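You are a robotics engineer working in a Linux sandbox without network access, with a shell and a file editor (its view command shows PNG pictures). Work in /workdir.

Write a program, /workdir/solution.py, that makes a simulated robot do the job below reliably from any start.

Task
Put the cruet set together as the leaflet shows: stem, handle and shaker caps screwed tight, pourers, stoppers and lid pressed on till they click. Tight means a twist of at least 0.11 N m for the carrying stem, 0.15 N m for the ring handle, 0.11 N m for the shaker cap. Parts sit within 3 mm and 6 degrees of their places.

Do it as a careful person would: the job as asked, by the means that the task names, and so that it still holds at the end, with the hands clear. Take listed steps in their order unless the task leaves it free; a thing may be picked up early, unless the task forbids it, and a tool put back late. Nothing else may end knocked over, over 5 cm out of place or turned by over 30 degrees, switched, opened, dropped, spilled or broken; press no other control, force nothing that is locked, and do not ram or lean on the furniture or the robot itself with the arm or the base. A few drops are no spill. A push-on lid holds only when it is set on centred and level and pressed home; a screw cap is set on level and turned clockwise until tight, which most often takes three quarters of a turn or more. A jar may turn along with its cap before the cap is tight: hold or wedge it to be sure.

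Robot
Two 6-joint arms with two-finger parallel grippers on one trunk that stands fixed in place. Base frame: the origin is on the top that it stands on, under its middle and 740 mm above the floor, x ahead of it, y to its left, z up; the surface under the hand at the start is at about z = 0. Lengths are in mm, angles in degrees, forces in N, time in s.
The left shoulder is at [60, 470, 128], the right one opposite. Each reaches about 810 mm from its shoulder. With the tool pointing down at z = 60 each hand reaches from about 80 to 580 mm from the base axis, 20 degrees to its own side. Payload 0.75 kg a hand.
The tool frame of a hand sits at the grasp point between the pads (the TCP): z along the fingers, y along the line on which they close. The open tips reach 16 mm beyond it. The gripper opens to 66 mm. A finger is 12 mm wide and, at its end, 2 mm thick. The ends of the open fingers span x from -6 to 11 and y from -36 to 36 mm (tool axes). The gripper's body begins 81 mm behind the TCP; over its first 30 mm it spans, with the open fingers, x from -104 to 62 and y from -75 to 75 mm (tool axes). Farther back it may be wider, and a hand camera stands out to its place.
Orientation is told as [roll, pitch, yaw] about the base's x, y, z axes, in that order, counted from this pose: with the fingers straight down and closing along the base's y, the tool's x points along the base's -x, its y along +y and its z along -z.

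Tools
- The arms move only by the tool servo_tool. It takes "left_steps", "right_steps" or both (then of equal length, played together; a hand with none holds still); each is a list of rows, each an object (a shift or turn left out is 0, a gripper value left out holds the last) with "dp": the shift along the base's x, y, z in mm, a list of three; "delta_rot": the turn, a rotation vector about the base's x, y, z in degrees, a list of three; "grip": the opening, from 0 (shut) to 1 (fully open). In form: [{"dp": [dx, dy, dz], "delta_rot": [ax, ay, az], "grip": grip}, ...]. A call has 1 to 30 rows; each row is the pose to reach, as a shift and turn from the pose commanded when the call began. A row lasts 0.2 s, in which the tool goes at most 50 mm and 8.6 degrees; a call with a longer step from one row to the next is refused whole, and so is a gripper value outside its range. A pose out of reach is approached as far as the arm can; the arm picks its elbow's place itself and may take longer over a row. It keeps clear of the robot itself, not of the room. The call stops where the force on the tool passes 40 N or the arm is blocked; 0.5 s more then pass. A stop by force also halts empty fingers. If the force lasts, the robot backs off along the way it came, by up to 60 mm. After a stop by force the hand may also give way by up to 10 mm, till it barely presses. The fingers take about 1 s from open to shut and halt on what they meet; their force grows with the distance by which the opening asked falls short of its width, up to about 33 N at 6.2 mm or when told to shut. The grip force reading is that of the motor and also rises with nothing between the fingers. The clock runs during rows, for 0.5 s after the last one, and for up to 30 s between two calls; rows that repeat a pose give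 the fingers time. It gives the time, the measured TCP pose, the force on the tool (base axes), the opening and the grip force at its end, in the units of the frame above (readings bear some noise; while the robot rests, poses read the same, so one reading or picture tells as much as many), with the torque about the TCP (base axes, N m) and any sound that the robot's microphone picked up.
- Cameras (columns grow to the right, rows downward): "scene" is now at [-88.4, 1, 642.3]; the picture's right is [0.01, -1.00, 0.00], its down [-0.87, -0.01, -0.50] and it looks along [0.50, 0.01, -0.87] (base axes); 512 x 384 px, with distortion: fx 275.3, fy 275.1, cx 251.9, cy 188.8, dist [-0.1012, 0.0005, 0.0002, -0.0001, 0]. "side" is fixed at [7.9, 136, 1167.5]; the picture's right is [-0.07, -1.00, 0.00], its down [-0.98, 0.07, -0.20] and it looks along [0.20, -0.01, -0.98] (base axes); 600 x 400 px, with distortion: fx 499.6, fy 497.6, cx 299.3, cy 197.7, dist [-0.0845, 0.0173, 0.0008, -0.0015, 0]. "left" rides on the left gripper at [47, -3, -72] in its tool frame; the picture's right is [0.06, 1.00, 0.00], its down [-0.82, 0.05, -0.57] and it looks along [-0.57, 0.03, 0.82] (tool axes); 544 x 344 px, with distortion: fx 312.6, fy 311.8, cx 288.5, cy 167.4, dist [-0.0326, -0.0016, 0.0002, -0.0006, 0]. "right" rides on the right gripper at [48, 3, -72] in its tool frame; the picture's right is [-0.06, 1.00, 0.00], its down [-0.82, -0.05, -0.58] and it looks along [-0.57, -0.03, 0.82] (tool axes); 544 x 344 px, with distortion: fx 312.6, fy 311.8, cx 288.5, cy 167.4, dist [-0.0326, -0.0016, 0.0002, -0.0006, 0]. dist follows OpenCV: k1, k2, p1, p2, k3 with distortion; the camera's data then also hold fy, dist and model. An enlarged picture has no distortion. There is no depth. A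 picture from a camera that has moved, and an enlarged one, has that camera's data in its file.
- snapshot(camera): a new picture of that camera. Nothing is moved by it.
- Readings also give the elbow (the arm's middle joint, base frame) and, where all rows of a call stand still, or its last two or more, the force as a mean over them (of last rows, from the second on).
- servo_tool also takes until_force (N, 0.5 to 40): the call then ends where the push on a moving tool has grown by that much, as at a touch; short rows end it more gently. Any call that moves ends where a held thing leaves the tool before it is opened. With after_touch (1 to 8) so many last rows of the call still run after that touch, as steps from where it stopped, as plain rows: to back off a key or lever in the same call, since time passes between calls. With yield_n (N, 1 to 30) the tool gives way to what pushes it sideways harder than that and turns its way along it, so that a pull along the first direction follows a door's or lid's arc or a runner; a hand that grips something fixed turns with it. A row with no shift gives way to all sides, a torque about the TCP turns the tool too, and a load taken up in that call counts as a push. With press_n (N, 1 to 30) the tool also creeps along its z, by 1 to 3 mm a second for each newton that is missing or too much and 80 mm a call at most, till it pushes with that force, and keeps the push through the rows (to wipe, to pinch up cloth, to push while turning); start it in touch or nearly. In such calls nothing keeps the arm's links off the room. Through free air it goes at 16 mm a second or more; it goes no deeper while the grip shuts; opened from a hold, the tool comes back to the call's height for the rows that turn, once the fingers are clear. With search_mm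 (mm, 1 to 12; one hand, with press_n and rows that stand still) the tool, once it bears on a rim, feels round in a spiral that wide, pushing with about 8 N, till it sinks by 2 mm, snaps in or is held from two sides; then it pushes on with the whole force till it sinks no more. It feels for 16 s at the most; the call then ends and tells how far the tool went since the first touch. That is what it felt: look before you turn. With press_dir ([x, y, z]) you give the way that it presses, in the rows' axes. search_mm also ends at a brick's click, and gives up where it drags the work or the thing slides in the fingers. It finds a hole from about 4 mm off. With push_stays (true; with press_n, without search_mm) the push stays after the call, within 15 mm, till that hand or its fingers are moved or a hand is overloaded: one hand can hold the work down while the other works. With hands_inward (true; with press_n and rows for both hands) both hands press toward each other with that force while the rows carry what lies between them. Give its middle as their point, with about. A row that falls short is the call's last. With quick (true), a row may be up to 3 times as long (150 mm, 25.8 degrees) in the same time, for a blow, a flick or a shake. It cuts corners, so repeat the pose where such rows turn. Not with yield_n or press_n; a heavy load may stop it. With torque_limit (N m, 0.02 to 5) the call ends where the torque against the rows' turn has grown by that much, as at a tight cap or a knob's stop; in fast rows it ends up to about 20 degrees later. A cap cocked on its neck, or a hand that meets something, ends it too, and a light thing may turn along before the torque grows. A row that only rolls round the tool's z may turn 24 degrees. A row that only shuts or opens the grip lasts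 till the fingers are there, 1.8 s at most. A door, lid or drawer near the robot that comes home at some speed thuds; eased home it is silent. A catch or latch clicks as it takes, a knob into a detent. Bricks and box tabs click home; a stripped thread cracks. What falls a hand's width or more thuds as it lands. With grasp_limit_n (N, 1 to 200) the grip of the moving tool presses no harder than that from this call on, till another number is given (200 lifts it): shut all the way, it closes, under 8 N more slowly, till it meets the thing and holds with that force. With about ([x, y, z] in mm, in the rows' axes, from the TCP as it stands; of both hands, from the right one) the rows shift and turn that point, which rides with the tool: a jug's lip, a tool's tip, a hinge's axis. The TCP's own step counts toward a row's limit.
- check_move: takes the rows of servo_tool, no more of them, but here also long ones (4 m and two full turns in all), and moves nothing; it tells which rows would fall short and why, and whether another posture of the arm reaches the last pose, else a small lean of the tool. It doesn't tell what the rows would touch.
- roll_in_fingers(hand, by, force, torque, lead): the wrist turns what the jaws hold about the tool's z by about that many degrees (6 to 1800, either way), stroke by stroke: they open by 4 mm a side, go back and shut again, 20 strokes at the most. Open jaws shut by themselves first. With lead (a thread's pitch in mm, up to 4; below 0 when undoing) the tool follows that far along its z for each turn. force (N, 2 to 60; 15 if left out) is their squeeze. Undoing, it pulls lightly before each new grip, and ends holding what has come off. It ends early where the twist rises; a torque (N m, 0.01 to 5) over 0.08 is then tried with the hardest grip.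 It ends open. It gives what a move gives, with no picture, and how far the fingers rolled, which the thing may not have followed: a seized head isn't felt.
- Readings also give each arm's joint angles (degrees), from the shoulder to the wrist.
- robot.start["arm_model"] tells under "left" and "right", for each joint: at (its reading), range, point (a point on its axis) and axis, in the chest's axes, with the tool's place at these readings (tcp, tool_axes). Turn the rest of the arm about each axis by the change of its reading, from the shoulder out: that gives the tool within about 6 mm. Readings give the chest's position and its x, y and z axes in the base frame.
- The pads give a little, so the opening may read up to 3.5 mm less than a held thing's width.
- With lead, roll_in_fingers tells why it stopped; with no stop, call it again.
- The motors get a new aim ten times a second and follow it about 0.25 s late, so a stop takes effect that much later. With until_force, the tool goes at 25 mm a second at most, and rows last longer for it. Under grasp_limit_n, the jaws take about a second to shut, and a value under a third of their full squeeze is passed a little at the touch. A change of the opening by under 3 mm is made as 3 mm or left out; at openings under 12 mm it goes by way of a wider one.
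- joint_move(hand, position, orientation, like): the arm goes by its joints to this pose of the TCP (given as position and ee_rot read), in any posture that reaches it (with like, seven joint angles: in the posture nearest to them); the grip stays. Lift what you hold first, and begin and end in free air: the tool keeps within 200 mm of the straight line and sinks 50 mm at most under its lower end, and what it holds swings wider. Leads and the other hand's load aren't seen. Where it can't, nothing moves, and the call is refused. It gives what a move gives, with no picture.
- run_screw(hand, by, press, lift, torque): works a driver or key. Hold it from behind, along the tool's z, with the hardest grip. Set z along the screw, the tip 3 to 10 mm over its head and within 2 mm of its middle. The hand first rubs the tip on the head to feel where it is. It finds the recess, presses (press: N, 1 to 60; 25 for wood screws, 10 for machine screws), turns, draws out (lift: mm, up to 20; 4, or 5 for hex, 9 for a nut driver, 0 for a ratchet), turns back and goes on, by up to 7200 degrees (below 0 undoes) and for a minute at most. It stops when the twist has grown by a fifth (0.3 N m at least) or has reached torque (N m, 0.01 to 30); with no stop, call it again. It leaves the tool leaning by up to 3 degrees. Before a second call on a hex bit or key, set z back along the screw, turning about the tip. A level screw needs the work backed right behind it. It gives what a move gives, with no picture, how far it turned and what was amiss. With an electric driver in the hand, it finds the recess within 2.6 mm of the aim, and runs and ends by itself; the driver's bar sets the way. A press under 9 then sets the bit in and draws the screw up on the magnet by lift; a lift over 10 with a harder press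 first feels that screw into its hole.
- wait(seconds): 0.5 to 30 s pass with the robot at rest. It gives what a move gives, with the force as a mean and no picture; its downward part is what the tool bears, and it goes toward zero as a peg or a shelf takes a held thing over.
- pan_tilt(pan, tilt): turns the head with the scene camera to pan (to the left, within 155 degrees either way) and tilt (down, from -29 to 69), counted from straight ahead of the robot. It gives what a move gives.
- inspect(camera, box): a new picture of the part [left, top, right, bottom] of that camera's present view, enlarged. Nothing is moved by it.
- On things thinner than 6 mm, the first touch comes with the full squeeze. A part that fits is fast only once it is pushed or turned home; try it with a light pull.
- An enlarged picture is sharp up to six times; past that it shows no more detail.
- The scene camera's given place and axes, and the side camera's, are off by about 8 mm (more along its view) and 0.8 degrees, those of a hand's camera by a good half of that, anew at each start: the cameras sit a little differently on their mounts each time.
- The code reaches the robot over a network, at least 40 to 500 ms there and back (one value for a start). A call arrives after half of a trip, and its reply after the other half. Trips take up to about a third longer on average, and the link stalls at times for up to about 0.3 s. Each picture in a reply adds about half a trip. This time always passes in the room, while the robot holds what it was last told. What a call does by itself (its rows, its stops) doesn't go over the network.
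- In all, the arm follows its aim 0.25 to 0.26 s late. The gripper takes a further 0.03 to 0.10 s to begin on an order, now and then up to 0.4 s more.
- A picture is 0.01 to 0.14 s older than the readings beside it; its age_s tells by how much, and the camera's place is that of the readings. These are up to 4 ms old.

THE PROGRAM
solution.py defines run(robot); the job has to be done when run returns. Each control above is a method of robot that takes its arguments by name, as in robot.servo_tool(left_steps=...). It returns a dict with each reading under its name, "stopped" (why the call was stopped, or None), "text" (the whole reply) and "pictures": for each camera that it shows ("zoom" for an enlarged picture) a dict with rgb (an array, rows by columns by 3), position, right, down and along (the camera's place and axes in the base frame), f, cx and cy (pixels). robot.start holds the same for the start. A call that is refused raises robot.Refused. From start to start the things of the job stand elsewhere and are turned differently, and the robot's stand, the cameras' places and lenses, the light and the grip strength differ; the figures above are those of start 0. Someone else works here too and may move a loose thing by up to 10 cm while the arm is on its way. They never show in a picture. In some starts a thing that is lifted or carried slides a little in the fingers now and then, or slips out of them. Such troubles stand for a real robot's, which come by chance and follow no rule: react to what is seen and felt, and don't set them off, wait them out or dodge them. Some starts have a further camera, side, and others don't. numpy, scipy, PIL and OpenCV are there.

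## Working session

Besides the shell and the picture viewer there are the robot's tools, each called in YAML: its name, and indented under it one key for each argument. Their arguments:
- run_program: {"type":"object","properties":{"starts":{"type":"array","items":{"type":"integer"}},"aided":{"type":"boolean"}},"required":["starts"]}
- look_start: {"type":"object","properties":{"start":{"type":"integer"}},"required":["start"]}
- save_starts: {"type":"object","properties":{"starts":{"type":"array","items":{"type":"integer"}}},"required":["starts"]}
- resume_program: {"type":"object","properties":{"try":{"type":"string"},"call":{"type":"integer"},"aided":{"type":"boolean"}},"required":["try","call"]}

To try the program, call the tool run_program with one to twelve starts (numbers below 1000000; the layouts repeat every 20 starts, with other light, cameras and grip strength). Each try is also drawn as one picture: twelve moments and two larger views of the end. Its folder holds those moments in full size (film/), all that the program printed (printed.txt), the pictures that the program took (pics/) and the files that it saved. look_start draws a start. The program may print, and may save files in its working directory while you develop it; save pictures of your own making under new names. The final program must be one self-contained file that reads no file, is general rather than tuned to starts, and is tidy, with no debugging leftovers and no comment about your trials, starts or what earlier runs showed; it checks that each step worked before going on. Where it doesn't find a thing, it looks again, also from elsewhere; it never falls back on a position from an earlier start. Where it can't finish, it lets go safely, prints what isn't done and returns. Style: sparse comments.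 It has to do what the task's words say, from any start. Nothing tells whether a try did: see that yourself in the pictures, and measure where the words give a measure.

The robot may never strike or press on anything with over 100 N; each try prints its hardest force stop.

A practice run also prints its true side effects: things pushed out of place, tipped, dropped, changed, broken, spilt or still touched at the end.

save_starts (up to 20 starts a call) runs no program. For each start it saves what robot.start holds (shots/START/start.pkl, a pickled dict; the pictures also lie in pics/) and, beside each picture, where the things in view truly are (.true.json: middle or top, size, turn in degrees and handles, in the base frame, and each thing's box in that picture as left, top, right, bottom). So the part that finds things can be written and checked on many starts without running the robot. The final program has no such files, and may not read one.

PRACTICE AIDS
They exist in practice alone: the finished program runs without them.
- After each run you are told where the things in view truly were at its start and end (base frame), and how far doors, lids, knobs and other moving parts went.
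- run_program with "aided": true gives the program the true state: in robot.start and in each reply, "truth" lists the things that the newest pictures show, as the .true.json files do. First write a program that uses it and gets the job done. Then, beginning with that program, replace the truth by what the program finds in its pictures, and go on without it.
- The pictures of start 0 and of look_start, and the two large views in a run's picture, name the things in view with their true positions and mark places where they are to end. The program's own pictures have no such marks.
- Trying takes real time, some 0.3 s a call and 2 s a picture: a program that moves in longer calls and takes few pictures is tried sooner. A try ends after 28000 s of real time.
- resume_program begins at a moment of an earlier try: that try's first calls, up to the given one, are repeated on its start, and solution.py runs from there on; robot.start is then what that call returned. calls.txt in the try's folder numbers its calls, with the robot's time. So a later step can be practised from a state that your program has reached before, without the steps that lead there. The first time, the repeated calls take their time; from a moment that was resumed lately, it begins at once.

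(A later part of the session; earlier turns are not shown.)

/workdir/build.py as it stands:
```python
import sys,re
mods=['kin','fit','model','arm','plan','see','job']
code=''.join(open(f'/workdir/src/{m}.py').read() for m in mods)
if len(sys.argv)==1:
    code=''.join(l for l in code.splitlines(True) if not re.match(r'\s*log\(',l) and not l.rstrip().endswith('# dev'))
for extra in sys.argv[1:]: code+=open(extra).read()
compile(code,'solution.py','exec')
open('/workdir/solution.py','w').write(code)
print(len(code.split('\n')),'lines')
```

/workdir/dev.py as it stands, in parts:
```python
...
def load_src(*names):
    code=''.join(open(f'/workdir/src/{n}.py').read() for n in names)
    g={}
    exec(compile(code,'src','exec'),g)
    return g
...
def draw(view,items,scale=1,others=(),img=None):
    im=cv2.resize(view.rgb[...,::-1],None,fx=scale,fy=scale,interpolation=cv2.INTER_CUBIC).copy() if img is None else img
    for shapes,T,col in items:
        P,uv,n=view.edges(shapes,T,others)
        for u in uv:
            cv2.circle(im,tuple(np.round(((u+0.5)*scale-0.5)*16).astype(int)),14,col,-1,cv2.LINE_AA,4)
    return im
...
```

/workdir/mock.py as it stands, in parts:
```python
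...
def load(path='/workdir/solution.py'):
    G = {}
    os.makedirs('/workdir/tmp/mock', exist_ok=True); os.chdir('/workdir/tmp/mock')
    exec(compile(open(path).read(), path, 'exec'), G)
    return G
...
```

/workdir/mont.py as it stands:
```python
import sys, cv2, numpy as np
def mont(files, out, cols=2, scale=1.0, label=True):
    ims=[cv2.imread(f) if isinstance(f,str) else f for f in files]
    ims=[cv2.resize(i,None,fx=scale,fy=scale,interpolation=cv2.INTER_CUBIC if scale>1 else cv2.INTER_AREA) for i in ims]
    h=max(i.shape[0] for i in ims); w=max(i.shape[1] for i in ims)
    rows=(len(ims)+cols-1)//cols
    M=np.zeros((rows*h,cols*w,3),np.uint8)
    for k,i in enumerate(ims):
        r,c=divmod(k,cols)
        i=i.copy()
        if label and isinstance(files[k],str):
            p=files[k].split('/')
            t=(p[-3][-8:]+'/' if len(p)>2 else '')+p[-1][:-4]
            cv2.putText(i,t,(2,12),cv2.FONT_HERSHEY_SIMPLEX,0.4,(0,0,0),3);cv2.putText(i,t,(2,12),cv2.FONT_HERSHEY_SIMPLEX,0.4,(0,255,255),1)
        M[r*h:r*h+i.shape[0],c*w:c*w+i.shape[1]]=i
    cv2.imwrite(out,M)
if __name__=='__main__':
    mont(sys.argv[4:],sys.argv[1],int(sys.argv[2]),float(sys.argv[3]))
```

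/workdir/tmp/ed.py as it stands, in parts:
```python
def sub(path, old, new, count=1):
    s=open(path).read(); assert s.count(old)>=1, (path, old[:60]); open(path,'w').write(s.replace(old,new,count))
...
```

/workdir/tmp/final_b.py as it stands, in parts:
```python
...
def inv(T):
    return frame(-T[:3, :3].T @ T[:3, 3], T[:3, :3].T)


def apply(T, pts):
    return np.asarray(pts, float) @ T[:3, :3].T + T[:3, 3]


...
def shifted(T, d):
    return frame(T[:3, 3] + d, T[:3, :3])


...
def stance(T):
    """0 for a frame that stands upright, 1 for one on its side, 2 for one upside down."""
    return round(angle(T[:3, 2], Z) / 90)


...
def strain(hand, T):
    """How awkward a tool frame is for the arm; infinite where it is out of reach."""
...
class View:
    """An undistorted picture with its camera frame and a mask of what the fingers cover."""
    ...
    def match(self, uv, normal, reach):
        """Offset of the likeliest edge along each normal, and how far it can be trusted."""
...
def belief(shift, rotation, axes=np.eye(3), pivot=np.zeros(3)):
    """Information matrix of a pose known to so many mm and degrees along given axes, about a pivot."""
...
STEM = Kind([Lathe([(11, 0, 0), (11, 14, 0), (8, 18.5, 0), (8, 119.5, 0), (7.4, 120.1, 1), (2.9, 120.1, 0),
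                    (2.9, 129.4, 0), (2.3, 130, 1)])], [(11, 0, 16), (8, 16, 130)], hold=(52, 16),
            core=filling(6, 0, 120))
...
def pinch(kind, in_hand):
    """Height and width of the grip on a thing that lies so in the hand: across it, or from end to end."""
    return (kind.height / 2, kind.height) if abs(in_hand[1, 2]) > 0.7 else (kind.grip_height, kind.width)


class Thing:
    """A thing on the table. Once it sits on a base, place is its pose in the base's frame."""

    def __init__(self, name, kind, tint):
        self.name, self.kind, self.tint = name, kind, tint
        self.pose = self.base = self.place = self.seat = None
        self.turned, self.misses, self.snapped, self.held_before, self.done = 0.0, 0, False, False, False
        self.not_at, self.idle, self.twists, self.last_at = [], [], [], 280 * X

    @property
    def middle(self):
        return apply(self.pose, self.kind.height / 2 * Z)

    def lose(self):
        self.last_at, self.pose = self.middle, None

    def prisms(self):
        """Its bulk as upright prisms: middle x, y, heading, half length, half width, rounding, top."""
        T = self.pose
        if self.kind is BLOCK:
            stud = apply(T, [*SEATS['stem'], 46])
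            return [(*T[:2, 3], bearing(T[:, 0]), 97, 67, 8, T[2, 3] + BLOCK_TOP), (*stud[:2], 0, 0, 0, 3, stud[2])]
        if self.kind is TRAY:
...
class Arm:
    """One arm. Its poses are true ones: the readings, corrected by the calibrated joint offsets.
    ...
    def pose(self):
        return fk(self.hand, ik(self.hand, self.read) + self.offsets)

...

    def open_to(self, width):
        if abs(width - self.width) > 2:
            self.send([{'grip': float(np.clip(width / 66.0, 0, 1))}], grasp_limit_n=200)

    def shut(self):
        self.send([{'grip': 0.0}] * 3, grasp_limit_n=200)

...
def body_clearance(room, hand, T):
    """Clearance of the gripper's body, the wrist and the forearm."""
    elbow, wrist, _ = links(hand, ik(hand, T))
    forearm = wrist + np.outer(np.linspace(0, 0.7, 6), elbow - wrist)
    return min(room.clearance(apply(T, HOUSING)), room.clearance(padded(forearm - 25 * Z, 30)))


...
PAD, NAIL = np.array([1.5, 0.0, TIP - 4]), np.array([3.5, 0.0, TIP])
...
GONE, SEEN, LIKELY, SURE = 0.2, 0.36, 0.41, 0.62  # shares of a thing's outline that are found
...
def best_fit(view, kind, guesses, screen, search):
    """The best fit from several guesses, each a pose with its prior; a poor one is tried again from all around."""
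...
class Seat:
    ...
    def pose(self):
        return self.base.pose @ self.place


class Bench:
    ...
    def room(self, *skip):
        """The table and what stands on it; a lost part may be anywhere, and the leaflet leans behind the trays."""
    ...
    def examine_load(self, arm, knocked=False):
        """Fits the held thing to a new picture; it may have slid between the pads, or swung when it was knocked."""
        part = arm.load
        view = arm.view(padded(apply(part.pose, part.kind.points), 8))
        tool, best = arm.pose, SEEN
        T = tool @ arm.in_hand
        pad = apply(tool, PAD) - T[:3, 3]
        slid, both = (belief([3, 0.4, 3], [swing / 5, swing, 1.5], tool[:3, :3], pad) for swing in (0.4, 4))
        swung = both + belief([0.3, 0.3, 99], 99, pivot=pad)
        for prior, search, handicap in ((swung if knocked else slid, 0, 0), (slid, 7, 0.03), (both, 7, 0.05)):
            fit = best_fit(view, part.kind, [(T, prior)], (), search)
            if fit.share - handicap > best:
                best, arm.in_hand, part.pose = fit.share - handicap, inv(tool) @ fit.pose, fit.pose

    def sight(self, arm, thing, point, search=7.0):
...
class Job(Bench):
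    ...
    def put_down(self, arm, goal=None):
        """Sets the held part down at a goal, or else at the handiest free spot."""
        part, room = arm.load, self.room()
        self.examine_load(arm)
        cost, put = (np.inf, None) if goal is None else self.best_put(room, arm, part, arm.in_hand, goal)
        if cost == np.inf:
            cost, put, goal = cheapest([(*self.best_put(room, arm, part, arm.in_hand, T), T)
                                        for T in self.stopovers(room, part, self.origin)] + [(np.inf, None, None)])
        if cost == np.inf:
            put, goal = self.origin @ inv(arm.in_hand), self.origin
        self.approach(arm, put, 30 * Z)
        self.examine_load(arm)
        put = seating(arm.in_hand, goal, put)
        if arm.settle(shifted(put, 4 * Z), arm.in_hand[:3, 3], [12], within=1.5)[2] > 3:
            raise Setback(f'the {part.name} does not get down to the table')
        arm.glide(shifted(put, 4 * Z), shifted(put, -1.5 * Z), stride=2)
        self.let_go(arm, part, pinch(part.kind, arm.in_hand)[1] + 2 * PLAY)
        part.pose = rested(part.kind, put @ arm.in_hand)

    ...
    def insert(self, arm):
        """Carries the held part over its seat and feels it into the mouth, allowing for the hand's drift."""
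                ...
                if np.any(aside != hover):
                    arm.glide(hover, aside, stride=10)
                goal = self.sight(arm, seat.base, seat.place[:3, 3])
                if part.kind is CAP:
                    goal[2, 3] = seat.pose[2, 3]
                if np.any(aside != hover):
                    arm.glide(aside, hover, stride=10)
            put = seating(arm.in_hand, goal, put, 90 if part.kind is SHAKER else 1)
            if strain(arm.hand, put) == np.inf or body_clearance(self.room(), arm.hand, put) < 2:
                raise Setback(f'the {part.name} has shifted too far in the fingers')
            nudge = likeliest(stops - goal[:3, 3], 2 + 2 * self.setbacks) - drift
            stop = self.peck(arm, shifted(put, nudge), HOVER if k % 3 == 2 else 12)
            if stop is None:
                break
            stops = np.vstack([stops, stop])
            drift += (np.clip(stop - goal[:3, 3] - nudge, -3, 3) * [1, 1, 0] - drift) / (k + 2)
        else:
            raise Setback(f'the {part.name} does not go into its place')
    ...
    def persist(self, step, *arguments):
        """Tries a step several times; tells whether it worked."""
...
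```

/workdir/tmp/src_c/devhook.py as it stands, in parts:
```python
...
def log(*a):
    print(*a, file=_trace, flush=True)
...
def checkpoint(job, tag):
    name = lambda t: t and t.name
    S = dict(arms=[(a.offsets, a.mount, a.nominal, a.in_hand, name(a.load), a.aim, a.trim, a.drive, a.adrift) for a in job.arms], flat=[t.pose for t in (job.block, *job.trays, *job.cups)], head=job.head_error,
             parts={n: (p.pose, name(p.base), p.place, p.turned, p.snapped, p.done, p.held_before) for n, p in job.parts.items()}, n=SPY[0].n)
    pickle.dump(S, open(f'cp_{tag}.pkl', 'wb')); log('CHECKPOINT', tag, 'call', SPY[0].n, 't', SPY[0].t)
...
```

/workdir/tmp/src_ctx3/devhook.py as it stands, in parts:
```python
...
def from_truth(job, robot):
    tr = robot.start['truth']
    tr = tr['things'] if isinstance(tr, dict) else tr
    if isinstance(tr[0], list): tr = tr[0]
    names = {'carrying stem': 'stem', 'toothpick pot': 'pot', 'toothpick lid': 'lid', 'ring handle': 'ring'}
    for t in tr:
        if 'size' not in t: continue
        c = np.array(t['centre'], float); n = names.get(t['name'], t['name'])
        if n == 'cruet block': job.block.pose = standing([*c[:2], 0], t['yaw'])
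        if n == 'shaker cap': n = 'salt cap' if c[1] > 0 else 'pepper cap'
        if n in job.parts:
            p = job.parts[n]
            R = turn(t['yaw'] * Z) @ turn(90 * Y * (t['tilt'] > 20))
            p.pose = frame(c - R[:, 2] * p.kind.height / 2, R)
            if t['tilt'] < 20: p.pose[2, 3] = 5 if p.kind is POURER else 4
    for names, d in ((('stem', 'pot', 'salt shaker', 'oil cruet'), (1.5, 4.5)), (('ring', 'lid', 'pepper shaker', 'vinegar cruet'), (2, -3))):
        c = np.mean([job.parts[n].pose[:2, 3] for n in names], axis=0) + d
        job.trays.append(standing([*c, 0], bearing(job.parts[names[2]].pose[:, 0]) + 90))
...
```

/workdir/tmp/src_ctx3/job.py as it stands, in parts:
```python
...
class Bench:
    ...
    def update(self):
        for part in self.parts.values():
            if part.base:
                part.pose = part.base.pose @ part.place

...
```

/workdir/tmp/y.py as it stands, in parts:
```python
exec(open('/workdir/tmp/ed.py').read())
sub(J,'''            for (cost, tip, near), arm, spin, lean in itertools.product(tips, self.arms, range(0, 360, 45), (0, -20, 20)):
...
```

```bash
cd /workdir; cat > tmp/x.py <<'E'
exec(open('/workdir/tmp/ed.py').read())
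sub(J,"""        for prior, search, handicap in ((swung if knocked else slid, 0, 0), (slid, 7, 0.03), (both, 7, 0.05)):
            fit = best_fit(view, part.kind, [(T, prior)], (), search)
            if fit.share - handicap > best:
                best, arm.in_hand, part.pose = fit.share - handicap, inv(tool) @ fit.pose, fit.pose
""","""        tries = [(0, swung if knocked else slid, 0, 0), (0, slid, 7, 0.03), (0, both, 7, 0.05)]
        tries += [(sunk, both, 7, 0.1) for sunk in np.arange(10, (part.kind.points @ T[2, :3]).max() - pad[2], 10)]
        for sunk, prior, search, handicap in tries:
            if sunk and best > SURE:
                break
            fit = best_fit(view, part.kind, [(shifted(T, -sunk * Z), prior)], (), search)
            if fit.share - handicap > best:
                best, arm.in_hand, part.pose = fit.share - handicap, inv(tool) @ fit.pose, fit.pose
        log('   load', part.name, round(best, 2), 'slide', round(arm.slide, 1))
""")
sub(J,"""        if cost == np.inf:
            self.put_down(arm)
""","""        if cost == np.inf or arm.slide > 10:
            self.put_down(arm)
""")
sub(J,"""            if strain(arm.hand, put) == np.inf or body_clearance(self.room(), arm.hand, put) < 2:
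""","""            if arm.slide > 10 or strain(arm.hand, put) == np.inf or body_clearance(self.room(), arm.hand, put) < 2:
""")
sub(A,"""    def open_to(self, width):""","""    @property
    def slide(self):
        \"\"\"How far the pads are from the held part's proper grip, along its axis.\"\"\"
        return abs(apply(inv(self.in_hand), PAD)[2] - pinch(self.load.kind, self.in_hand)[0])

    def open_to(self, width):""")
E
python3 - < tmp/x.py
cat > exp/slide.py <<'E'

_start = int(os.getcwd().split('start')[-1])
_rng = np.random.default_rng(_start)
SLIDES = {n: _rng.uniform(*r) for n, r in {'stem': (10, 29), 'oil cruet': (12, 28), 'vinegar cruet': (9, 19), 'salt shaker': (4, 10), 'pot': (6, 14)}.items()} if _start >= 1000 else {}
log('SLIDES', SLIDES)
_pick_up = Job.pick_up
def pick_up(self, arm, part, take):
    if part.name not in SLIDES or stance(part.pose):
        return _pick_up(self, arm, part, take)
    def glide(a, b, stride=4.0):
        if stride == 5 and arm.load:
            d, load, arm.load = SLIDES.pop(part.name), arm.load, None
            z = arm.pose[2, 3]
            arm.open_to(arm.width + 9); Arm.glide(arm, a, shifted(a, d * Z)); arm.shut(); arm.load = load
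            log('SLID', part.name, round(d, 1), round(arm.pose[2, 3] - z, 1), 'width', arm.width)
            a = shifted(a, d * Z)
        Arm.glide(arm, a, b, stride)
    arm.glide = glide
    try: _pick_up(self, arm, part, take)
    finally: del arm.glide
Job.pick_up = pick_up
if SLIDES:
    def assemble(self):
        for name in list(SLIDES):
            checkpoint(self, name.replace(' ', '_'))
            if not self.persist(self.mount, self.parts[name]):
                log('FAILED', name)
                self.persist(self.withdraw, False)
    Job.assemble = assemble
E
python3 build.py src/devhook.py; (K=0 python3 - < tmp/m.py) 2>&1 | tail -8; python3 build.py src/devhook.py exp/slide.py
```

```text
2212 lines
4 None t=976 calls=552 pics=234 cpu=8 SCREW salt cap 7.4 l lean -8 [170]; SCREW pepper cap 6.9 r lean -8 [200]; ring(r,15) 8; SCREW ring 15.6 r lean -15 [140, 120]
6 None t=951 calls=528 pics=226 cpu=8 SCREW salt cap 7.5 l lean -8 [160]; SCREW pepper cap 6.7 r lean -8 [200]
8 None t=1010 calls=547 pics=226 cpu=10 vinegar stopper(r,93) 9; SCREW salt cap 7.4 r lean 8 [170]; SCREW pepper cap 7.0 r lean 8 [180]
10 None t=1027 calls=548 pics=231 cpu=14 vinegar pourer(r,73) 8; vinegar stopper(r,83) 12; salt shaker(l,15) 14  VIA [200. 180.] (direct 15.0); pepper shaker(r,5) 12; SCREW salt cap 7.1 l lean -8 [170]; SCREW pepper cap 6.6 r lean -8 [200]
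12 None t=956 calls=528 pics=226 cpu=8 SCREW salt cap 7.2 l lean -8 [170]; SCREW pepper cap 6.8 r lean -8 [200]
14 None t=973 calls=534 pics=225 cpu=31 oil pourer(l,68) 8; vinegar pourer(r,63) 14; salt shaker(l,30) 9; SCREW salt cap 7.4 r lean -8 [160]; SCREW pepper cap 7.0 r lean -8 [190]; ring(r,35) 14
16 None t=1051 calls=576 pics=235 cpu=34 oil stopper(l,90) 13 ends VIA [298. 389.] (direct inf); vinegar stopper(r,90) 10  VIA [ 338. -349.] (direct 14.2); salt shaker(l,30) 10; SCREW salt cap 7.2 r lean -8 [160]; SCREW pepper cap 7.1 r lean -8 [180]
18 None t=1018 calls=551 pics=231 cpu=15 vinegar pourer(r,63) 12; SCREW salt cap 7.3 r lean -8 [170]; SCREW pepper cap 7.4 r lean -8 [180]; ring(r,15) 13  VIA [160. 120.] (direct 16.4)
2241 lines
```

run_program:
  starts: [1078,1061,1063,1066,1070,1075]
  aided: true

```text
start 1078: the program ran to its end; ended at 782 s after 432 calls; force stops 0; side effects: none; picture: runs/041_start1078/film.png
truly, at the start (base frame, mm): cruet block middle [296.0, -20.0, 23.0], turned -10.0 degrees; oil cruet middle [406.0, 245.0, 57.0], turned -89.0 degrees; vinegar cruet middle [402.0, -316.0, 50.0], turned -86.0 degrees; salt shaker middle [246.0, 257.0, 35.0], turned -89.0 degrees; pepper shaker middle [243.0, -344.0, 35.0], turned -86.0 degrees; toothpick pot middle [248.0, 135.0, 39.0], turned -89.0 degrees; carrying stem middle [423.0, 140.0, 69.0], turned -89.0 degrees; ring handle middle [409.0, -216.0, 34.0], turned -86.0 degrees; oil pourer middle [349.0, 236.0, 17.0], turned -90.0 degrees; oil stopper middle [356.0, 172.0, 12.0], turned -147.0 degrees; vinegar pourer middle [304.0, -320.0, 17.0], turned 100.0 degrees; vinegar stopper middle [344.0, -298.0, 12.0], turned -143.0 degrees; shaker cap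 middle [247.0, 197.0, 11.0], turned -89.0 degrees; shaker cap middle [239.0, -284.0, 11.0], turned -86.0 degrees; toothpick lid middle [234.0, -222.0, 14.0], turned -86.0 degrees; leaflet middle [619.0, 207.0, 133.0], turned -92.0 degrees
truly, at the end (base frame, mm): cruet block middle [294.0, -17.0, 23.0], turned -9.0 degrees; oil cruet middle [239.0, 28.0, 66.0], turned -13.0 degrees; vinegar cruet middle [363.0, 9.0, 59.0], turned 130.0 degrees; salt shaker middle [224.0, -38.0, 44.0], turned 82.0 degrees; pepper shaker middle [243.0, -344.0, 35.0], turned -86.0 degrees; toothpick pot middle [289.0, -49.0, 48.0], turned 101.0 degrees; carrying stem middle [300.0, 19.0, 100.0], turned -118.0 degrees; ring handle middle [409.0, -216.0, 34.0], turned -86.0 degrees; oil pourer middle [349.0, 231.0, 17.0], turned -21.0 degrees; oil stopper middle [356.0, 174.0, 12.0], turned -42.0 degrees; vinegar pourer middle [304.0, -320.0, 17.0], turned 100.0 degrees; vinegar stopper middle [344.0, -298.0, 12.0], turned -143.0 degrees; shaker cap middle [246.0, 199.0, 11.0], turned -88.0 degrees; shaker cap middle [239.0, -284.0, 11.0], turned -86.0 degrees; toothpick lid middle [234.0, -222.0, 14.0], turned -86.0 degrees; parts tray middle [323.0, -277.0, 9.0], turned -86.0 degrees
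Setback: the stem cannot be brought to its place as it is held
Setback: the oil cruet cannot be brought to its place as it is held
Not done: oil pourer, vinegar pourer, oil stopper, vinegar stopper, pepper shaker, salt cap, pepper cap, lid, ring

start 1061: the program ran to its end; ended at 1064 s after 558 calls; force stops 0; side effects: none; picture: runs/041_start1061/film.png
truly, at the start (base frame, mm): cruet block middle [278.0, -37.0, 23.0], turned -88.0 degrees; oil cruet middle [355.0, 245.0, 57.0], turned -90.0 degrees; vinegar cruet middle [373.0, -315.0, 50.0], turned -88.0 degrees; salt shaker middle [195.0, 260.0, 35.0], turned -90.0 degrees; pepper shaker middle [214.0, -336.0, 35.0], turned -88.0 degrees; toothpick pot middle [195.0, 138.0, 39.0], turned -90.0 degrees; carrying stem middle [370.0, 140.0, 69.0], turned -90.0 degrees; ring handle middle [384.0, -214.0, 34.0], turned -88.0 degrees; oil pourer middle [275.0, 260.0, 24.0], turned -90.0 degrees; oil stopper middle [311.0, 172.0, 12.0], turned -174.0 degrees; vinegar pourer middle [262.0, -280.0, 17.0], turned -13.0 degrees; vinegar stopper middle [314.0, -293.0, 12.0], turned -124.0 degrees; shaker cap middle [195.0, 200.0, 11.0], turned -90.0 degrees; shaker cap middle [211.0, -276.0, 11.0], turned -88.0 degrees; toothpick lid middle [209.0, -214.0, 14.0], turned -88.0 degrees; parts tray middle [280.0, 200.0, 9.0], turned -90.0 degrees
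truly, at the end (base frame, mm): cruet block middle [278.0, -37.0, 23.0], turned -88.0 degrees; oil cruet middle [312.0, 27.0, 66.0], turned -134.0 degrees; vinegar cruet middle [317.0, -100.0, 59.0], turned 96.0 degrees; salt shaker middle [243.0, 27.0, 44.0], turned 92.0 degrees; pepper shaker middle [214.0, -336.0, 35.0], turned -88.0 degrees; toothpick pot middle [246.0, -39.0, 48.0], turned 102.0 degrees; carrying stem middle [314.0, -36.0, 100.0], turned -68.0 degrees; ring handle middle [384.0, -214.0, 34.0], turned -88.0 degrees; oil pourer middle [273.0, 267.0, 24.0], turned -88.0 degrees; oil stopper middle [313.0, 178.0, 12.0], turned -77.0 degrees; vinegar pourer middle [267.0, -265.0, 17.0], turned 73.0 degrees; vinegar stopper middle [314.0, -291.0, 12.0], turned 79.0 degrees; shaker cap middle [195.0, 204.0, 11.0], turned -88.0 degrees; shaker cap middle [211.0, -276.0, 11.0], turned -88.0 degrees; toothpick lid middle [209.0, -214.0, 14.0], turned -88.0 degrees; parts tray middle [296.0, -273.0, 9.0], turned -88.0 degrees
Setback: the stem does not get down to the table
Setback: the stem cannot be brought to its place as it is held
Setback: the oil cruet cannot be brought to its place as it is held
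Setback: the vinegar cruet cannot be brought to its place as it is held
Setback: the vinegar cruet is not where it was seen
Not done: oil pourer, vinegar pourer, oil stopper, vinegar stopper, pepper shaker, salt cap, pepper cap, lid, ring

start 1063: the program ran to its end; ended at 940 s after 515 calls; force stops 0; side effects: none; picture: runs/041_start1063/film.png
truly, at the start (base frame, mm): cruet block middle [169.0, 15.0, 23.0], turned -89.0 degrees; oil cruet middle [265.0, 267.0, 57.0], turned -113.0 degrees; vinegar cruet middle [259.0, -272.0, 50.0], turned -88.0 degrees; salt shaker middle [95.0, 310.0, 35.0], turned -90.0 degrees; pepper shaker middle [100.0, -293.0, 35.0], turned -88.0 degrees; toothpick pot middle [95.0, 188.0, 39.0], turned -90.0 degrees; carrying stem middle [270.0, 190.0, 69.0], turned -90.0 degrees; ring handle middle [270.0, -172.0, 34.0], turned -88.0 degrees; oil pourer middle [175.0, 310.0, 24.0], turned -90.0 degrees; oil stopper middle [147.0, 235.0, 12.0], turned 145.0 degrees; vinegar pourer middle [187.0, -264.0, 17.0], turned 7.0 degrees; vinegar stopper middle [200.0, -222.0, 12.0], turned -67.0 degrees; shaker cap middle [95.0, 250.0, 11.0], turned -90.0 degrees; shaker cap middle [97.0, -233.0, 11.0], turned -88.0 degrees; toothpick lid middle [95.0, -171.0, 14.0], turned -88.0 degrees; leaflet middle [456.0, 317.0, 133.0], turned -96.0 degrees
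truly, at the end (base frame, mm): cruet block middle [169.0, 15.0, 23.0], turned -89.0 degrees; oil cruet middle [206.0, 78.0, 66.0], turned 146.0 degrees; vinegar cruet middle [206.0, -47.0, 59.0], turned 135.0 degrees; salt shaker middle [135.0, 80.0, 44.0], turned 91.0 degrees; pepper shaker middle [100.0, -293.0, 35.0], turned -88.0 degrees; toothpick pot middle [136.0, 15.0, 48.0], turned 45.0 degrees; carrying stem middle [205.0, 15.0, 100.0], turned -29.0 degrees; ring handle middle [270.0, -172.0, 34.0], turned -88.0 degrees; oil pourer middle [175.0, 310.0, 24.0], turned -90.0 degrees; oil stopper middle [146.0, 233.0, 12.0], turned -122.0 degrees; vinegar pourer middle [189.0, -264.0, 17.0], turned -47.0 degrees; vinegar stopper middle [200.0, -224.0, 12.0], turned -107.0 degrees; shaker cap middle [95.0, 250.0, 11.0], turned -90.0 degrees; shaker cap middle [97.0, -233.0, 11.0], turned -88.0 degrees; toothpick lid middle [95.0, -171.0, 14.0], turned -88.0 degrees; leaflet middle [456.0, 317.0, 133.0], turned -96.0 degrees
Setback: the stem has shifted too far in the fingers
Setback: the stem cannot be brought to its place as it is held
Setback: the oil cruet cannot be brought to its place as it is held
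Setback: the vinegar cruet cannot be brought to its place as it is held
Not done: oil pourer, vinegar pourer, oil stopper, vinegar stopper, pepper shaker, salt cap, pepper cap, lid, ring

start 1066: the program ran to its end; ended at 1073 s after 481 calls; force stops 0; side effects: none; picture: runs/041_start1066/film.png
truly, at the start (base frame, mm): cruet block middle [273.0, -42.0, 23.0], turned -91.0 degrees; oil cruet middle [356.0, 219.0, 57.0], turned -166.0 degrees; vinegar cruet middle [354.0, -342.0, 50.0], turned -95.0 degrees; salt shaker middle [195.0, 249.0, 35.0], turned -86.0 degrees; pepper shaker middle [193.0, -344.0, 35.0], turned -95.0 degrees; toothpick pot middle [204.0, 127.0, 39.0], turned -86.0 degrees; carrying stem middle [378.0, 142.0, 69.0], turned -86.0 degrees; ring handle middle [377.0, -243.0, 34.0], turned -95.0 degrees; oil pourer middle [275.0, 255.0, 24.0], turned -86.0 degrees; oil stopper middle [279.0, 195.0, 15.0], turned -86.0 degrees; vinegar pourer middle [273.0, -350.0, 24.0], turned -95.0 degrees; vinegar stopper middle [249.0, -295.0, 12.0], turned -167.0 degrees; shaker cap middle [200.0, 189.0, 11.0], turned -86.0 degrees; shaker cap middle [198.0, -284.0, 11.0], turned -95.0 degrees; toothpick lid middle [203.0, -222.0, 14.0], turned -95.0 degrees; parts tray middle [284.0, 195.0, 9.0], turned -86.0 degrees
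truly, at the end (base frame, mm): cruet block middle [274.0, -51.0, 23.0], turned -95.0 degrees; oil cruet middle [316.0, 8.0, 66.0], turned -81.0 degrees; vinegar cruet middle [304.0, -116.0, 59.0], turned 160.0 degrees; salt shaker middle [247.0, 19.0, 44.0], turned 85.0 degrees; pepper shaker middle [193.0, -344.0, 35.0], turned -95.0 degrees; toothpick pot middle [241.0, -47.0, 48.0], turned 124.0 degrees; carrying stem middle [310.0, -54.0, 100.0], turned -32.0 degrees; ring handle middle [377.0, -243.0, 34.0], turned -95.0 degrees; oil pourer middle [275.0, 255.0, 24.0], turned -86.0 degrees; oil stopper middle [280.0, 195.0, 15.0], turned -86.0 degrees; vinegar pourer middle [273.0, -350.0, 24.0], turned -95.0 degrees; vinegar stopper middle [249.0, -297.0, 12.0], turned -95.0 degrees; shaker cap middle [200.0, 189.0, 11.0], turned -86.0 degrees; shaker cap middle [198.0, -284.0, 11.0], turned -95.0 degrees; toothpick lid middle [203.0, -222.0, 14.0], turned -95.0 degrees; parts tray middle [283.0, -291.0, 9.0], turned -95.0 degrees
Setback: the stem cannot be brought to its place as it is held
Setback: the oil cruet cannot be brought to its place as it is held
Setback: the oil cruet cannot be brought to its place as it is held
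Setback: the pot has shifted too far in the fingers
Setback: the pot cannot be brought to its place as it is held
Not done: oil pourer, vinegar pourer, oil stopper, vinegar stopper, pepper shaker, salt cap, pepper cap, lid, ring

start 1070: the program ran to its end; ended at 967 s after 493 calls; force stops 0; side effects: none; picture: runs/041_start1070/film.png
truly, at the start (base frame, mm): cruet block middle [169.0, -15.0, 23.0], turned -95.0 degrees; oil cruet middle [257.0, 296.0, 57.0], turned -90.0 degrees; vinegar cruet middle [255.0, -295.0, 50.0], turned -90.0 degrees; salt shaker middle [97.0, 310.0, 35.0], turned -90.0 degrees; pepper shaker middle [95.0, -310.0, 35.0], turned -90.0 degrees; toothpick pot middle [98.0, 188.0, 39.0], turned -90.0 degrees; carrying stem middle [273.0, 191.0, 69.0], turned -90.0 degrees; ring handle middle [270.0, -195.0, 34.0], turned -90.0 degrees; oil pourer middle [177.0, 310.0, 24.0], turned -90.0 degrees; oil stopper middle [208.0, 242.0, 12.0], turned -38.0 degrees; vinegar pourer middle [152.0, -299.0, 17.0], turned -149.0 degrees; vinegar stopper middle [195.0, -265.0, 12.0], turned 83.0 degrees; shaker cap middle [97.0, 250.0, 11.0], turned -90.0 degrees; shaker cap middle [95.0, -250.0, 11.0], turned -90.0 degrees; toothpick lid middle [95.0, -188.0, 14.0], turned -90.0 degrees; leaflet middle [452.0, 257.0, 133.0], turned -92.0 degrees
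truly, at the end (base frame, mm): cruet block middle [169.0, -9.0, 23.0], turned -93.0 degrees; oil cruet middle [208.0, 52.0, 66.0], turned 106.0 degrees; vinegar cruet middle [201.0, -75.0, 59.0], turned 172.0 degrees; salt shaker middle [139.0, 58.0, 44.0], turned 87.0 degrees; pepper shaker middle [95.0, -310.0, 35.0], turned -90.0 degrees; toothpick pot middle [135.0, -8.0, 48.0], turned 152.0 degrees; carrying stem middle [205.0, -11.0, 100.0], turned 69.0 degrees; ring handle middle [270.0, -195.0, 34.0], turned -90.0 degrees; oil pourer middle [177.0, 310.0, 24.0], turned -89.0 degrees; oil stopper middle [210.0, 243.0, 12.0], turned 44.0 degrees; vinegar pourer middle [150.0, -299.0, 17.0], turned 159.0 degrees; vinegar stopper middle [193.0, -265.0, 12.0], turned -163.0 degrees; shaker cap middle [97.0, 250.0, 11.0], turned -89.0 degrees; shaker cap middle [95.0, -250.0, 11.0], turned -90.0 degrees; toothpick lid middle [95.0, -188.0, 14.0], turned -90.0 degrees; parts tray middle [180.0, -250.0, 9.0], turned -90.0 degrees
Setback: the stem has shifted too far in the fingers
Setback: the stem cannot be brought to its place as it is held
Setback: the oil cruet cannot be brought to its place as it is held
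Setback: the vinegar cruet cannot be brought to its place as it is held
Setback: the pot cannot be brought to its place as it is held
Not done: oil pourer, vinegar pourer, oil stopper, vinegar stopper, pepper shaker, salt cap, pepper cap, lid, ring

start 1075: the program ran to its end; ended at 792 s after 398 calls; force stops 0; side effects: none; picture: runs/041_start1075/film.png
truly, at the start (base frame, mm): cruet block middle [325.0, 56.0, 23.0], turned 161.0 degrees; oil cruet middle [403.0, 305.0, 57.0], turned 42.0 degrees; vinegar cruet middle [397.0, -249.0, 50.0], turned -96.0 degrees; salt shaker middle [245.0, 360.0, 35.0], turned -90.0 degrees; pepper shaker middle [236.0, -246.0, 35.0], turned -96.0 degrees; toothpick pot middle [245.0, 238.0, 39.0], turned -90.0 degrees; carrying stem middle [420.0, 240.0, 69.0], turned -90.0 degrees; ring handle middle [423.0, -151.0, 34.0], turned -96.0 degrees; oil pourer middle [298.0, 379.0, 17.0], turned 116.0 degrees; oil stopper middle [326.0, 271.0, 12.0], turned -21.0 degrees; vinegar pourer middle [315.0, -255.0, 24.0], turned -96.0 degrees; vinegar stopper middle [320.0, -215.0, 12.0], turned 18.0 degrees; shaker cap middle [245.0, 300.0, 11.0], turned -90.0 degrees; shaker cap middle [243.0, -186.0, 11.0], turned -96.0 degrees; toothpick lid middle [249.0, -125.0, 14.0], turned -96.0 degrees; parts tray middle [330.0, 300.0, 9.0], turned -90.0 degrees
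truly, at the end (base frame, mm): cruet block middle [322.0, 52.0, 23.0], turned 160.0 degrees; oil cruet middle [369.0, -4.0, 66.0], turned -159.0 degrees; vinegar cruet middle [250.0, 39.0, 59.0], turned 49.0 degrees; salt shaker middle [396.0, 60.0, 44.0], turned 70.0 degrees; pepper shaker middle [236.0, -246.0, 35.0], turned -96.0 degrees; toothpick pot middle [334.0, 83.0, 48.0], turned -56.0 degrees; carrying stem middle [310.0, 18.0, 100.0], turned 155.0 degrees; ring handle middle [423.0, -151.0, 34.0], turned -96.0 degrees; oil pourer middle [307.0, 383.0, 17.0], turned 116.0 degrees; oil stopper middle [326.0, 271.0, 12.0], turned -21.0 degrees; vinegar pourer middle [315.0, -255.0, 24.0], turned -96.0 degrees; vinegar stopper middle [319.0, -213.0, 12.0], turned 125.0 degrees; shaker cap middle [245.0, 300.0, 11.0], turned -90.0 degrees; shaker cap middle [243.0, -186.0, 11.0], turned -96.0 degrees; toothpick lid middle [249.0, -125.0, 14.0], turned -96.0 degrees; parts tray middle [330.0, 301.0, 9.0], turned -90.0 degrees
Setback: the stem cannot be brought to its place as it is held
Setback: the oil cruet cannot be brought to its place as it is held
Not done: oil pourer, vinegar pourer, oil stopper, vinegar stopper, pepper shaker, salt cap, pepper cap, lid, ring
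```

```bash
cd /workdir; for d in runs/041_*; do echo "== $d"; grep -E "SLID |   load|SETBACK|seated|FAILED" $d/trace.txt | sed -E 's/ +/ /g; s/ load //; s/ slide /\//; s/ cannot be brought.*/ REGRIP/; s/(seated [a-z ]+ pecks [0-9]+).*/\1/' | awk '{ if ($1=="SLID") printf "\n%s |", $0; else printf " %s;", $0 } END {print ""}' | sed -E 's/(stem|oil cruet|vinegar cruet|salt shaker|pot) 0\./ ./g' | cut -c1-420; done
```

```text
== runs/041_start1061
  .77/0.1;
SLID stem 21.7 21.6 width 15.0 |  .65/11.1;  .67/11.7;  .68/12.1; SETBACK the stem does not get down to the table;  .75/19.9;  .77/21.0;  .77/22.3; SETBACK the stem REGRIP;  .75/1.0;  .95/1.2;  .92/1.1;  .83/0.9;  .8/0.9;  seated stem pecks 3;  .74/2.1;
SLID oil cruet 20.8 20.1 width 53.9 |  .6/21.9;  .69/21.9;  .69/21.9; SETBACK the oil cruet REGRIP;  .73/0.8;  .69/0.8;  .72/0.8;  .72/0.8;  seated oil cruet pecks 2;  .7/0.3;
SLID vinegar cruet 12.0 12.6 width 45.1 |  .57/12.8;  .67/12.6;  .65/17.5; SETBACK the vinegar cruet REGRIP; SETBACK the vinegar cruet is not where it was seen;  .65/0.5;  .61/0.5;  .62/0.6;  seated vinegar cruet pecks 1;  .77/0.6;
SLID salt shaker 5.5 5.3 width 33.2 |  .74/4.8;  .68/5.8;  .75/5.8;  .76/5.7;  .76/5.8;  seated salt shaker pecks 4;  .85/0.9;
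SLID pot 7.5 5.4 width 31.5 |  .7/6.2;  .77/6.2;  .82/6.2;  .81/6.1;  .78/6.1;  .81/6.1;  .77/6.0;  seated pot pecks 6;
== runs/041_start1063
  .67/0.0;
SLID stem 28.3 26.6 width 14.7 |  .54/7.6;  .6/27.0; SETBACK the stem has shifted too far in the fingers;  .74/27.2;  .75/27.2;  .8/27.1; SETBACK the stem REGRIP;  .64/0.8;  .8/0.5;  .72/0.5;  .67/0.6;  .64/0.5;  seated stem pecks 3;  .63/0.2;
SLID oil cruet 24.9 25.1 width 54.1 |  .54/24.1;  .63/24.1;  .67/24.0; SETBACK the oil cruet REGRIP;  .67/0.3;  .6/0.4;  .7/0.3;  .71/0.3;  seated oil cruet pecks 2;  .78/0.3;
SLID vinegar cruet 12.0 11.8 width 45.4 |  .76/11.2;  .74/11.2;  .69/11.2; SETBACK the vinegar cruet REGRIP;  .79/0.7;  .69/0.7;  .81/0.7;  seated vinegar cruet pecks 1;  .7/0.9;
SLID salt shaker 9.7 10.0 width 33.1 |  .6/8.5;  .68/8.1;  .69/8.2;  .71/8.1;  seated salt shaker pecks 3;  .78/0.7;
SLID pot 9.6 9.5 width 31.5 |  .57/8.3;  .68/8.5;  .7/8.5;  .69/8.4;  .65/8.4;  .69/8.5;  .68/8.4;  seated pot pecks 6;
== runs/041_start1066
  .77/0.1;
SLID stem 17.9 16.1 width 14.8 |  .7/13.6;  .81/15.0;  .83/15.0; SETBACK the stem REGRIP;  .54/0.3;  .55/0.3;  .72/0.3;  .73/0.5;  seated stem pecks 2;  .73/0.6;
SLID oil cruet 22.6 20.5 width 53.8 |  .57/19.3;  .62/19.4;  .68/19.5; SETBACK the oil cruet REGRIP;  .71/1.0;  .55/10.9;  .66/10.9;  .75/10.9; SETBACK the oil cruet REGRIP;  .63/0.3;  .64/0.4;  .7/0.3;  seated oil cruet pecks 1;  .74/0.9;
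SLID vinegar cruet 9.3 8.7 width 46.0 |  .63/6.8;  .76/6.7;  seated vinegar cruet pecks 1;  .73/0.2;
SLID salt shaker 6.2 5.3 width 33.1 |  .68/5.2;  .75/5.1;  seated salt shaker pecks 1;  .86/0.5;
SLID pot 12.4 10.7 width 31.6 |  .76/10.0;  .74/10.2; SETBACK the pot has shifted too far in the fingers;  .61/10.3;  .63/10.3;  .58/10.3; SETBACK the pot REGRIP;  .85/0.3;  .52/0.2;  .71/0.0;  seated pot pecks 1;
== runs/041_start1070
  .48/1.1;
SLID stem 14.3 13.3 width 14.9 |  .61/7.6;  .61/12.1; SETBACK the stem has shifted too far in the fingers;  .75/12.3;  .76/12.3;  .75/12.2; SETBACK the stem REGRIP;  .39/0.2;  .87/0.7;  .75/1.0;  .69/0.6;  seated stem pecks 2;  .66/1.2;
SLID oil cruet 27.6 26.6 width 50.8 |  .54/24.8;  .58/24.6;  .62/24.7; SETBACK the oil cruet REGRIP;  .65/0.1;  .65/0.1;  .6/0.2;  seated oil cruet pecks 1;  .67/0.3;
SLID vinegar cruet 10.0 9.3 width 45.7 |  .62/10.2;  .61/10.0;  .55/9.5; SETBACK the vinegar cruet REGRIP;  .68/0.0;  .65/0.0;  .72/0.1;  .75/0.1;  .74/0.1;  seated vinegar cruet pecks 3;  .65/0.9;
SLID salt shaker 7.8 7.8 width 33.1 |  .64/5.9;  .65/5.6;  seated salt shaker pecks 1;  .78/1.0;
SLID pot 11.6 11.4 width 31.7 |  .62/10.0;  .68/10.2;  .53/10.4; SETBACK the pot REGRIP;  .81/1.2;  .58/1.2;  .62/1.0;  seated pot pecks 1;
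== runs/041_start1075
  .8/1.1;
SLID stem 25.0 23.3 width 14.9 |  .66/20.9;  .76/21.2;  .62/21.6; SETBACK the stem REGRIP;  .61/1.2;  .8/0.3;  .78/0.7;  .75/0.8;  seated stem pecks 2;  .67/1.0;
SLID oil cruet 27.6 27.1 width 53.5 |  .69/27.2;  .75/27.2;  .77/27.1; SETBACK the oil cruet REGRIP;  .67/0.0;  .73/0.0;  .78/0.0;  seated oil cruet pecks 1;  .74/0.9;
SLID vinegar cruet 10.3 7.6 width 45.1 |  .67/8.6;  .74/8.4;  .76/8.4;  seated vinegar cruet pecks 2;  .72/1.6;
SLID salt shaker 5.6 6.3 width 33.1 |  .66/4.3;  .69/4.6;  seated salt shaker pecks 1;  .86/1.0;
SLID pot 7.6 7.5 width 31.2 |  .71/6.2;  .79/6.2;  seated pot pecks 1;
== runs/041_start1078
  .61/0.6;
SLID stem 27.0 25.0 width 14.9 |  .62/25.0;  .66/24.9;  .83/25.4; SETBACK the stem REGRIP;  .41/0.7;  .86/0.9;  .76/0.9;  seated stem pecks 1;  .7/0.9;
SLID oil cruet 14.5 13.3 width 51.5 |  .63/13.6;  .59/13.5;  .68/13.3; SETBACK the oil cruet REGRIP;  .67/0.5;  .59/0.5;  .64/0.4;  seated oil cruet pecks 1;  .62/0.8;
SLID vinegar cruet 10.2 10.1 width 47.2 |  .57/9.9;  .65/10.0;  seated vinegar cruet pecks 1;  .7/0.8;
SLID salt shaker 6.3 6.3 width 33.0 |  .65/4.9;  .71/4.6;  .71/4.7;  .7/4.7;  .72/4.7;  .72/4.8;  seated salt shaker pecks 5;  .85/0.6;
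SLID pot 9.7 8.3 width 31.4 |  .67/7.2;  .67/7.3;  .8/7.2;  .74/7.2;  seated pot pecks 3;
```

```bash
cd /workdir; cat > tmp/arch.py <<'E'
import glob,sys,collections,re
sys.path.insert(0,'/workdir')
from dev import *
g=load_src("kin","fit","model","arm","plan","see","job"); g["log"]=lambda *a:None; globals().update(g)
hands={}; mounts={}
def hand_of(d,n):
    if d not in hands:
        h='left'; hands[d]={}
        for l in open(d+'/trace.txt'):
            m=re.match(r'#\d+ t=\S+ \S+ (left|right)',l)
            if m: h=m[1]
            m=re.match(r'   fit (\d+) ',l)
            if m: hands[d][int(m[1])]=h
        S=pickle.load(open(d+'/cp_stem.pkl','rb')); mounts[d]=dict(left=S['arms'][0][1],right=S['arms'][1][1])
    return hands[d][n]
def load(f):
    p=pickle.load(open(f,'rb')); d=f.split('/fits')[0]; n=int(os.path.basename(f)[:-4])
    v=View(dict(rgb=cv2.imdecode(p['jpg'],1),f=p['f'],cx=p['centre'][0]+.5,cy=p['centre'][1]+.5),p['camera']); v.covered=cv2.imdecode(p['covered'],0)
    h=hand_of(d,n); return p,v,p['camera']@inv(mounts[d][h])
E
cat > tmp/x.py <<'E'
exec(open('tmp/arch.py').read())
ims=[]
for d in sorted(glob.glob('runs/041_*')):
    L=open(d+'/trace.txt').read().split('\n'); i=next(k for k,l in enumerate(L) if l.startswith('SLID stem'))
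    n=next(int(l.split()[1]) for l in L[i:] if l.startswith('   fit'))
    p,v,tool=load(f'{d}/fits/{n:03d}.pkl'); T=p['guess']
    pad=apply(tool,PAD)-T[:3,3]
    slid,both=(belief([3,0.4,3],[s/5,s,1.5],tool[:3,:3],pad) for s in (0.4,4))
    def sl(f): return round(float(apply(inv(f.pose)@tool,PAD)[2]-52),1)
    out=[]
    for sunk,pr,se in [(0,slid,0),(0,slid,7),(0,both,7)]+[(s,both,7) for s in (10,20,30,40)]:
        f=best_fit(v,STEM,[(shifted(T,-sunk*Z),pr)],(),se); out.append((round(f.share,2),sl(f)))
    print(d[-4:],L[i][:20],out)
    ims.append(draw(v,[(STEM.shapes,shifted(T,-float(L[i].split()[3])*Z),(0,0,255))]))
mont(ims,'tmp/a.png',3,0.7)
E
python3 - < tmp/x.py
```

```text
1061 SLID stem 21.7 21.6  [(0.65, 11.1), (0.65, 11.1), (0.6, 10.7), (0.64, 13.1), (0.75, 22.1), (0.65, 27.4), (0.6, 35.9)]
1063 SLID stem 28.3 26.6  [(0.55, 7.2), (0.53, 9.7), (0.52, 1.7), (0.55, 11.4), (0.56, 18.8), (0.58, 27.4), (0.48, 33.0)]
1066 SLID stem 17.9 16.1  [(0.71, 13.1), (0.74, 13.8), (0.69, 11.5), (0.7, 11.9), (0.8, 16.7), (0.66, 21.8), (0.53, 34.4)]
1070 SLID stem 14.3 13.3  [(0.61, 7.6), (0.61, 7.6), (0.59, 1.0), (0.63, 9.6), (0.65, 12.6), (0.52, 20.5), (0.42, 31.5)]
1075 SLID stem 25.0 23.3  [(0.61, 7.1), (0.61, 7.1), (0.6, 3.3), (0.63, 13.6), (0.76, 20.9), (0.7, 21.8), (0.53, 38.0)]
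1078 SLID stem 27.0 25.0  [(0.51, 9.0), (0.51, 9.0), (0.56, 7.1), (0.59, 8.8), (0.72, 24.6), (0.72, 25.0), (0.53, 33.2)]
```

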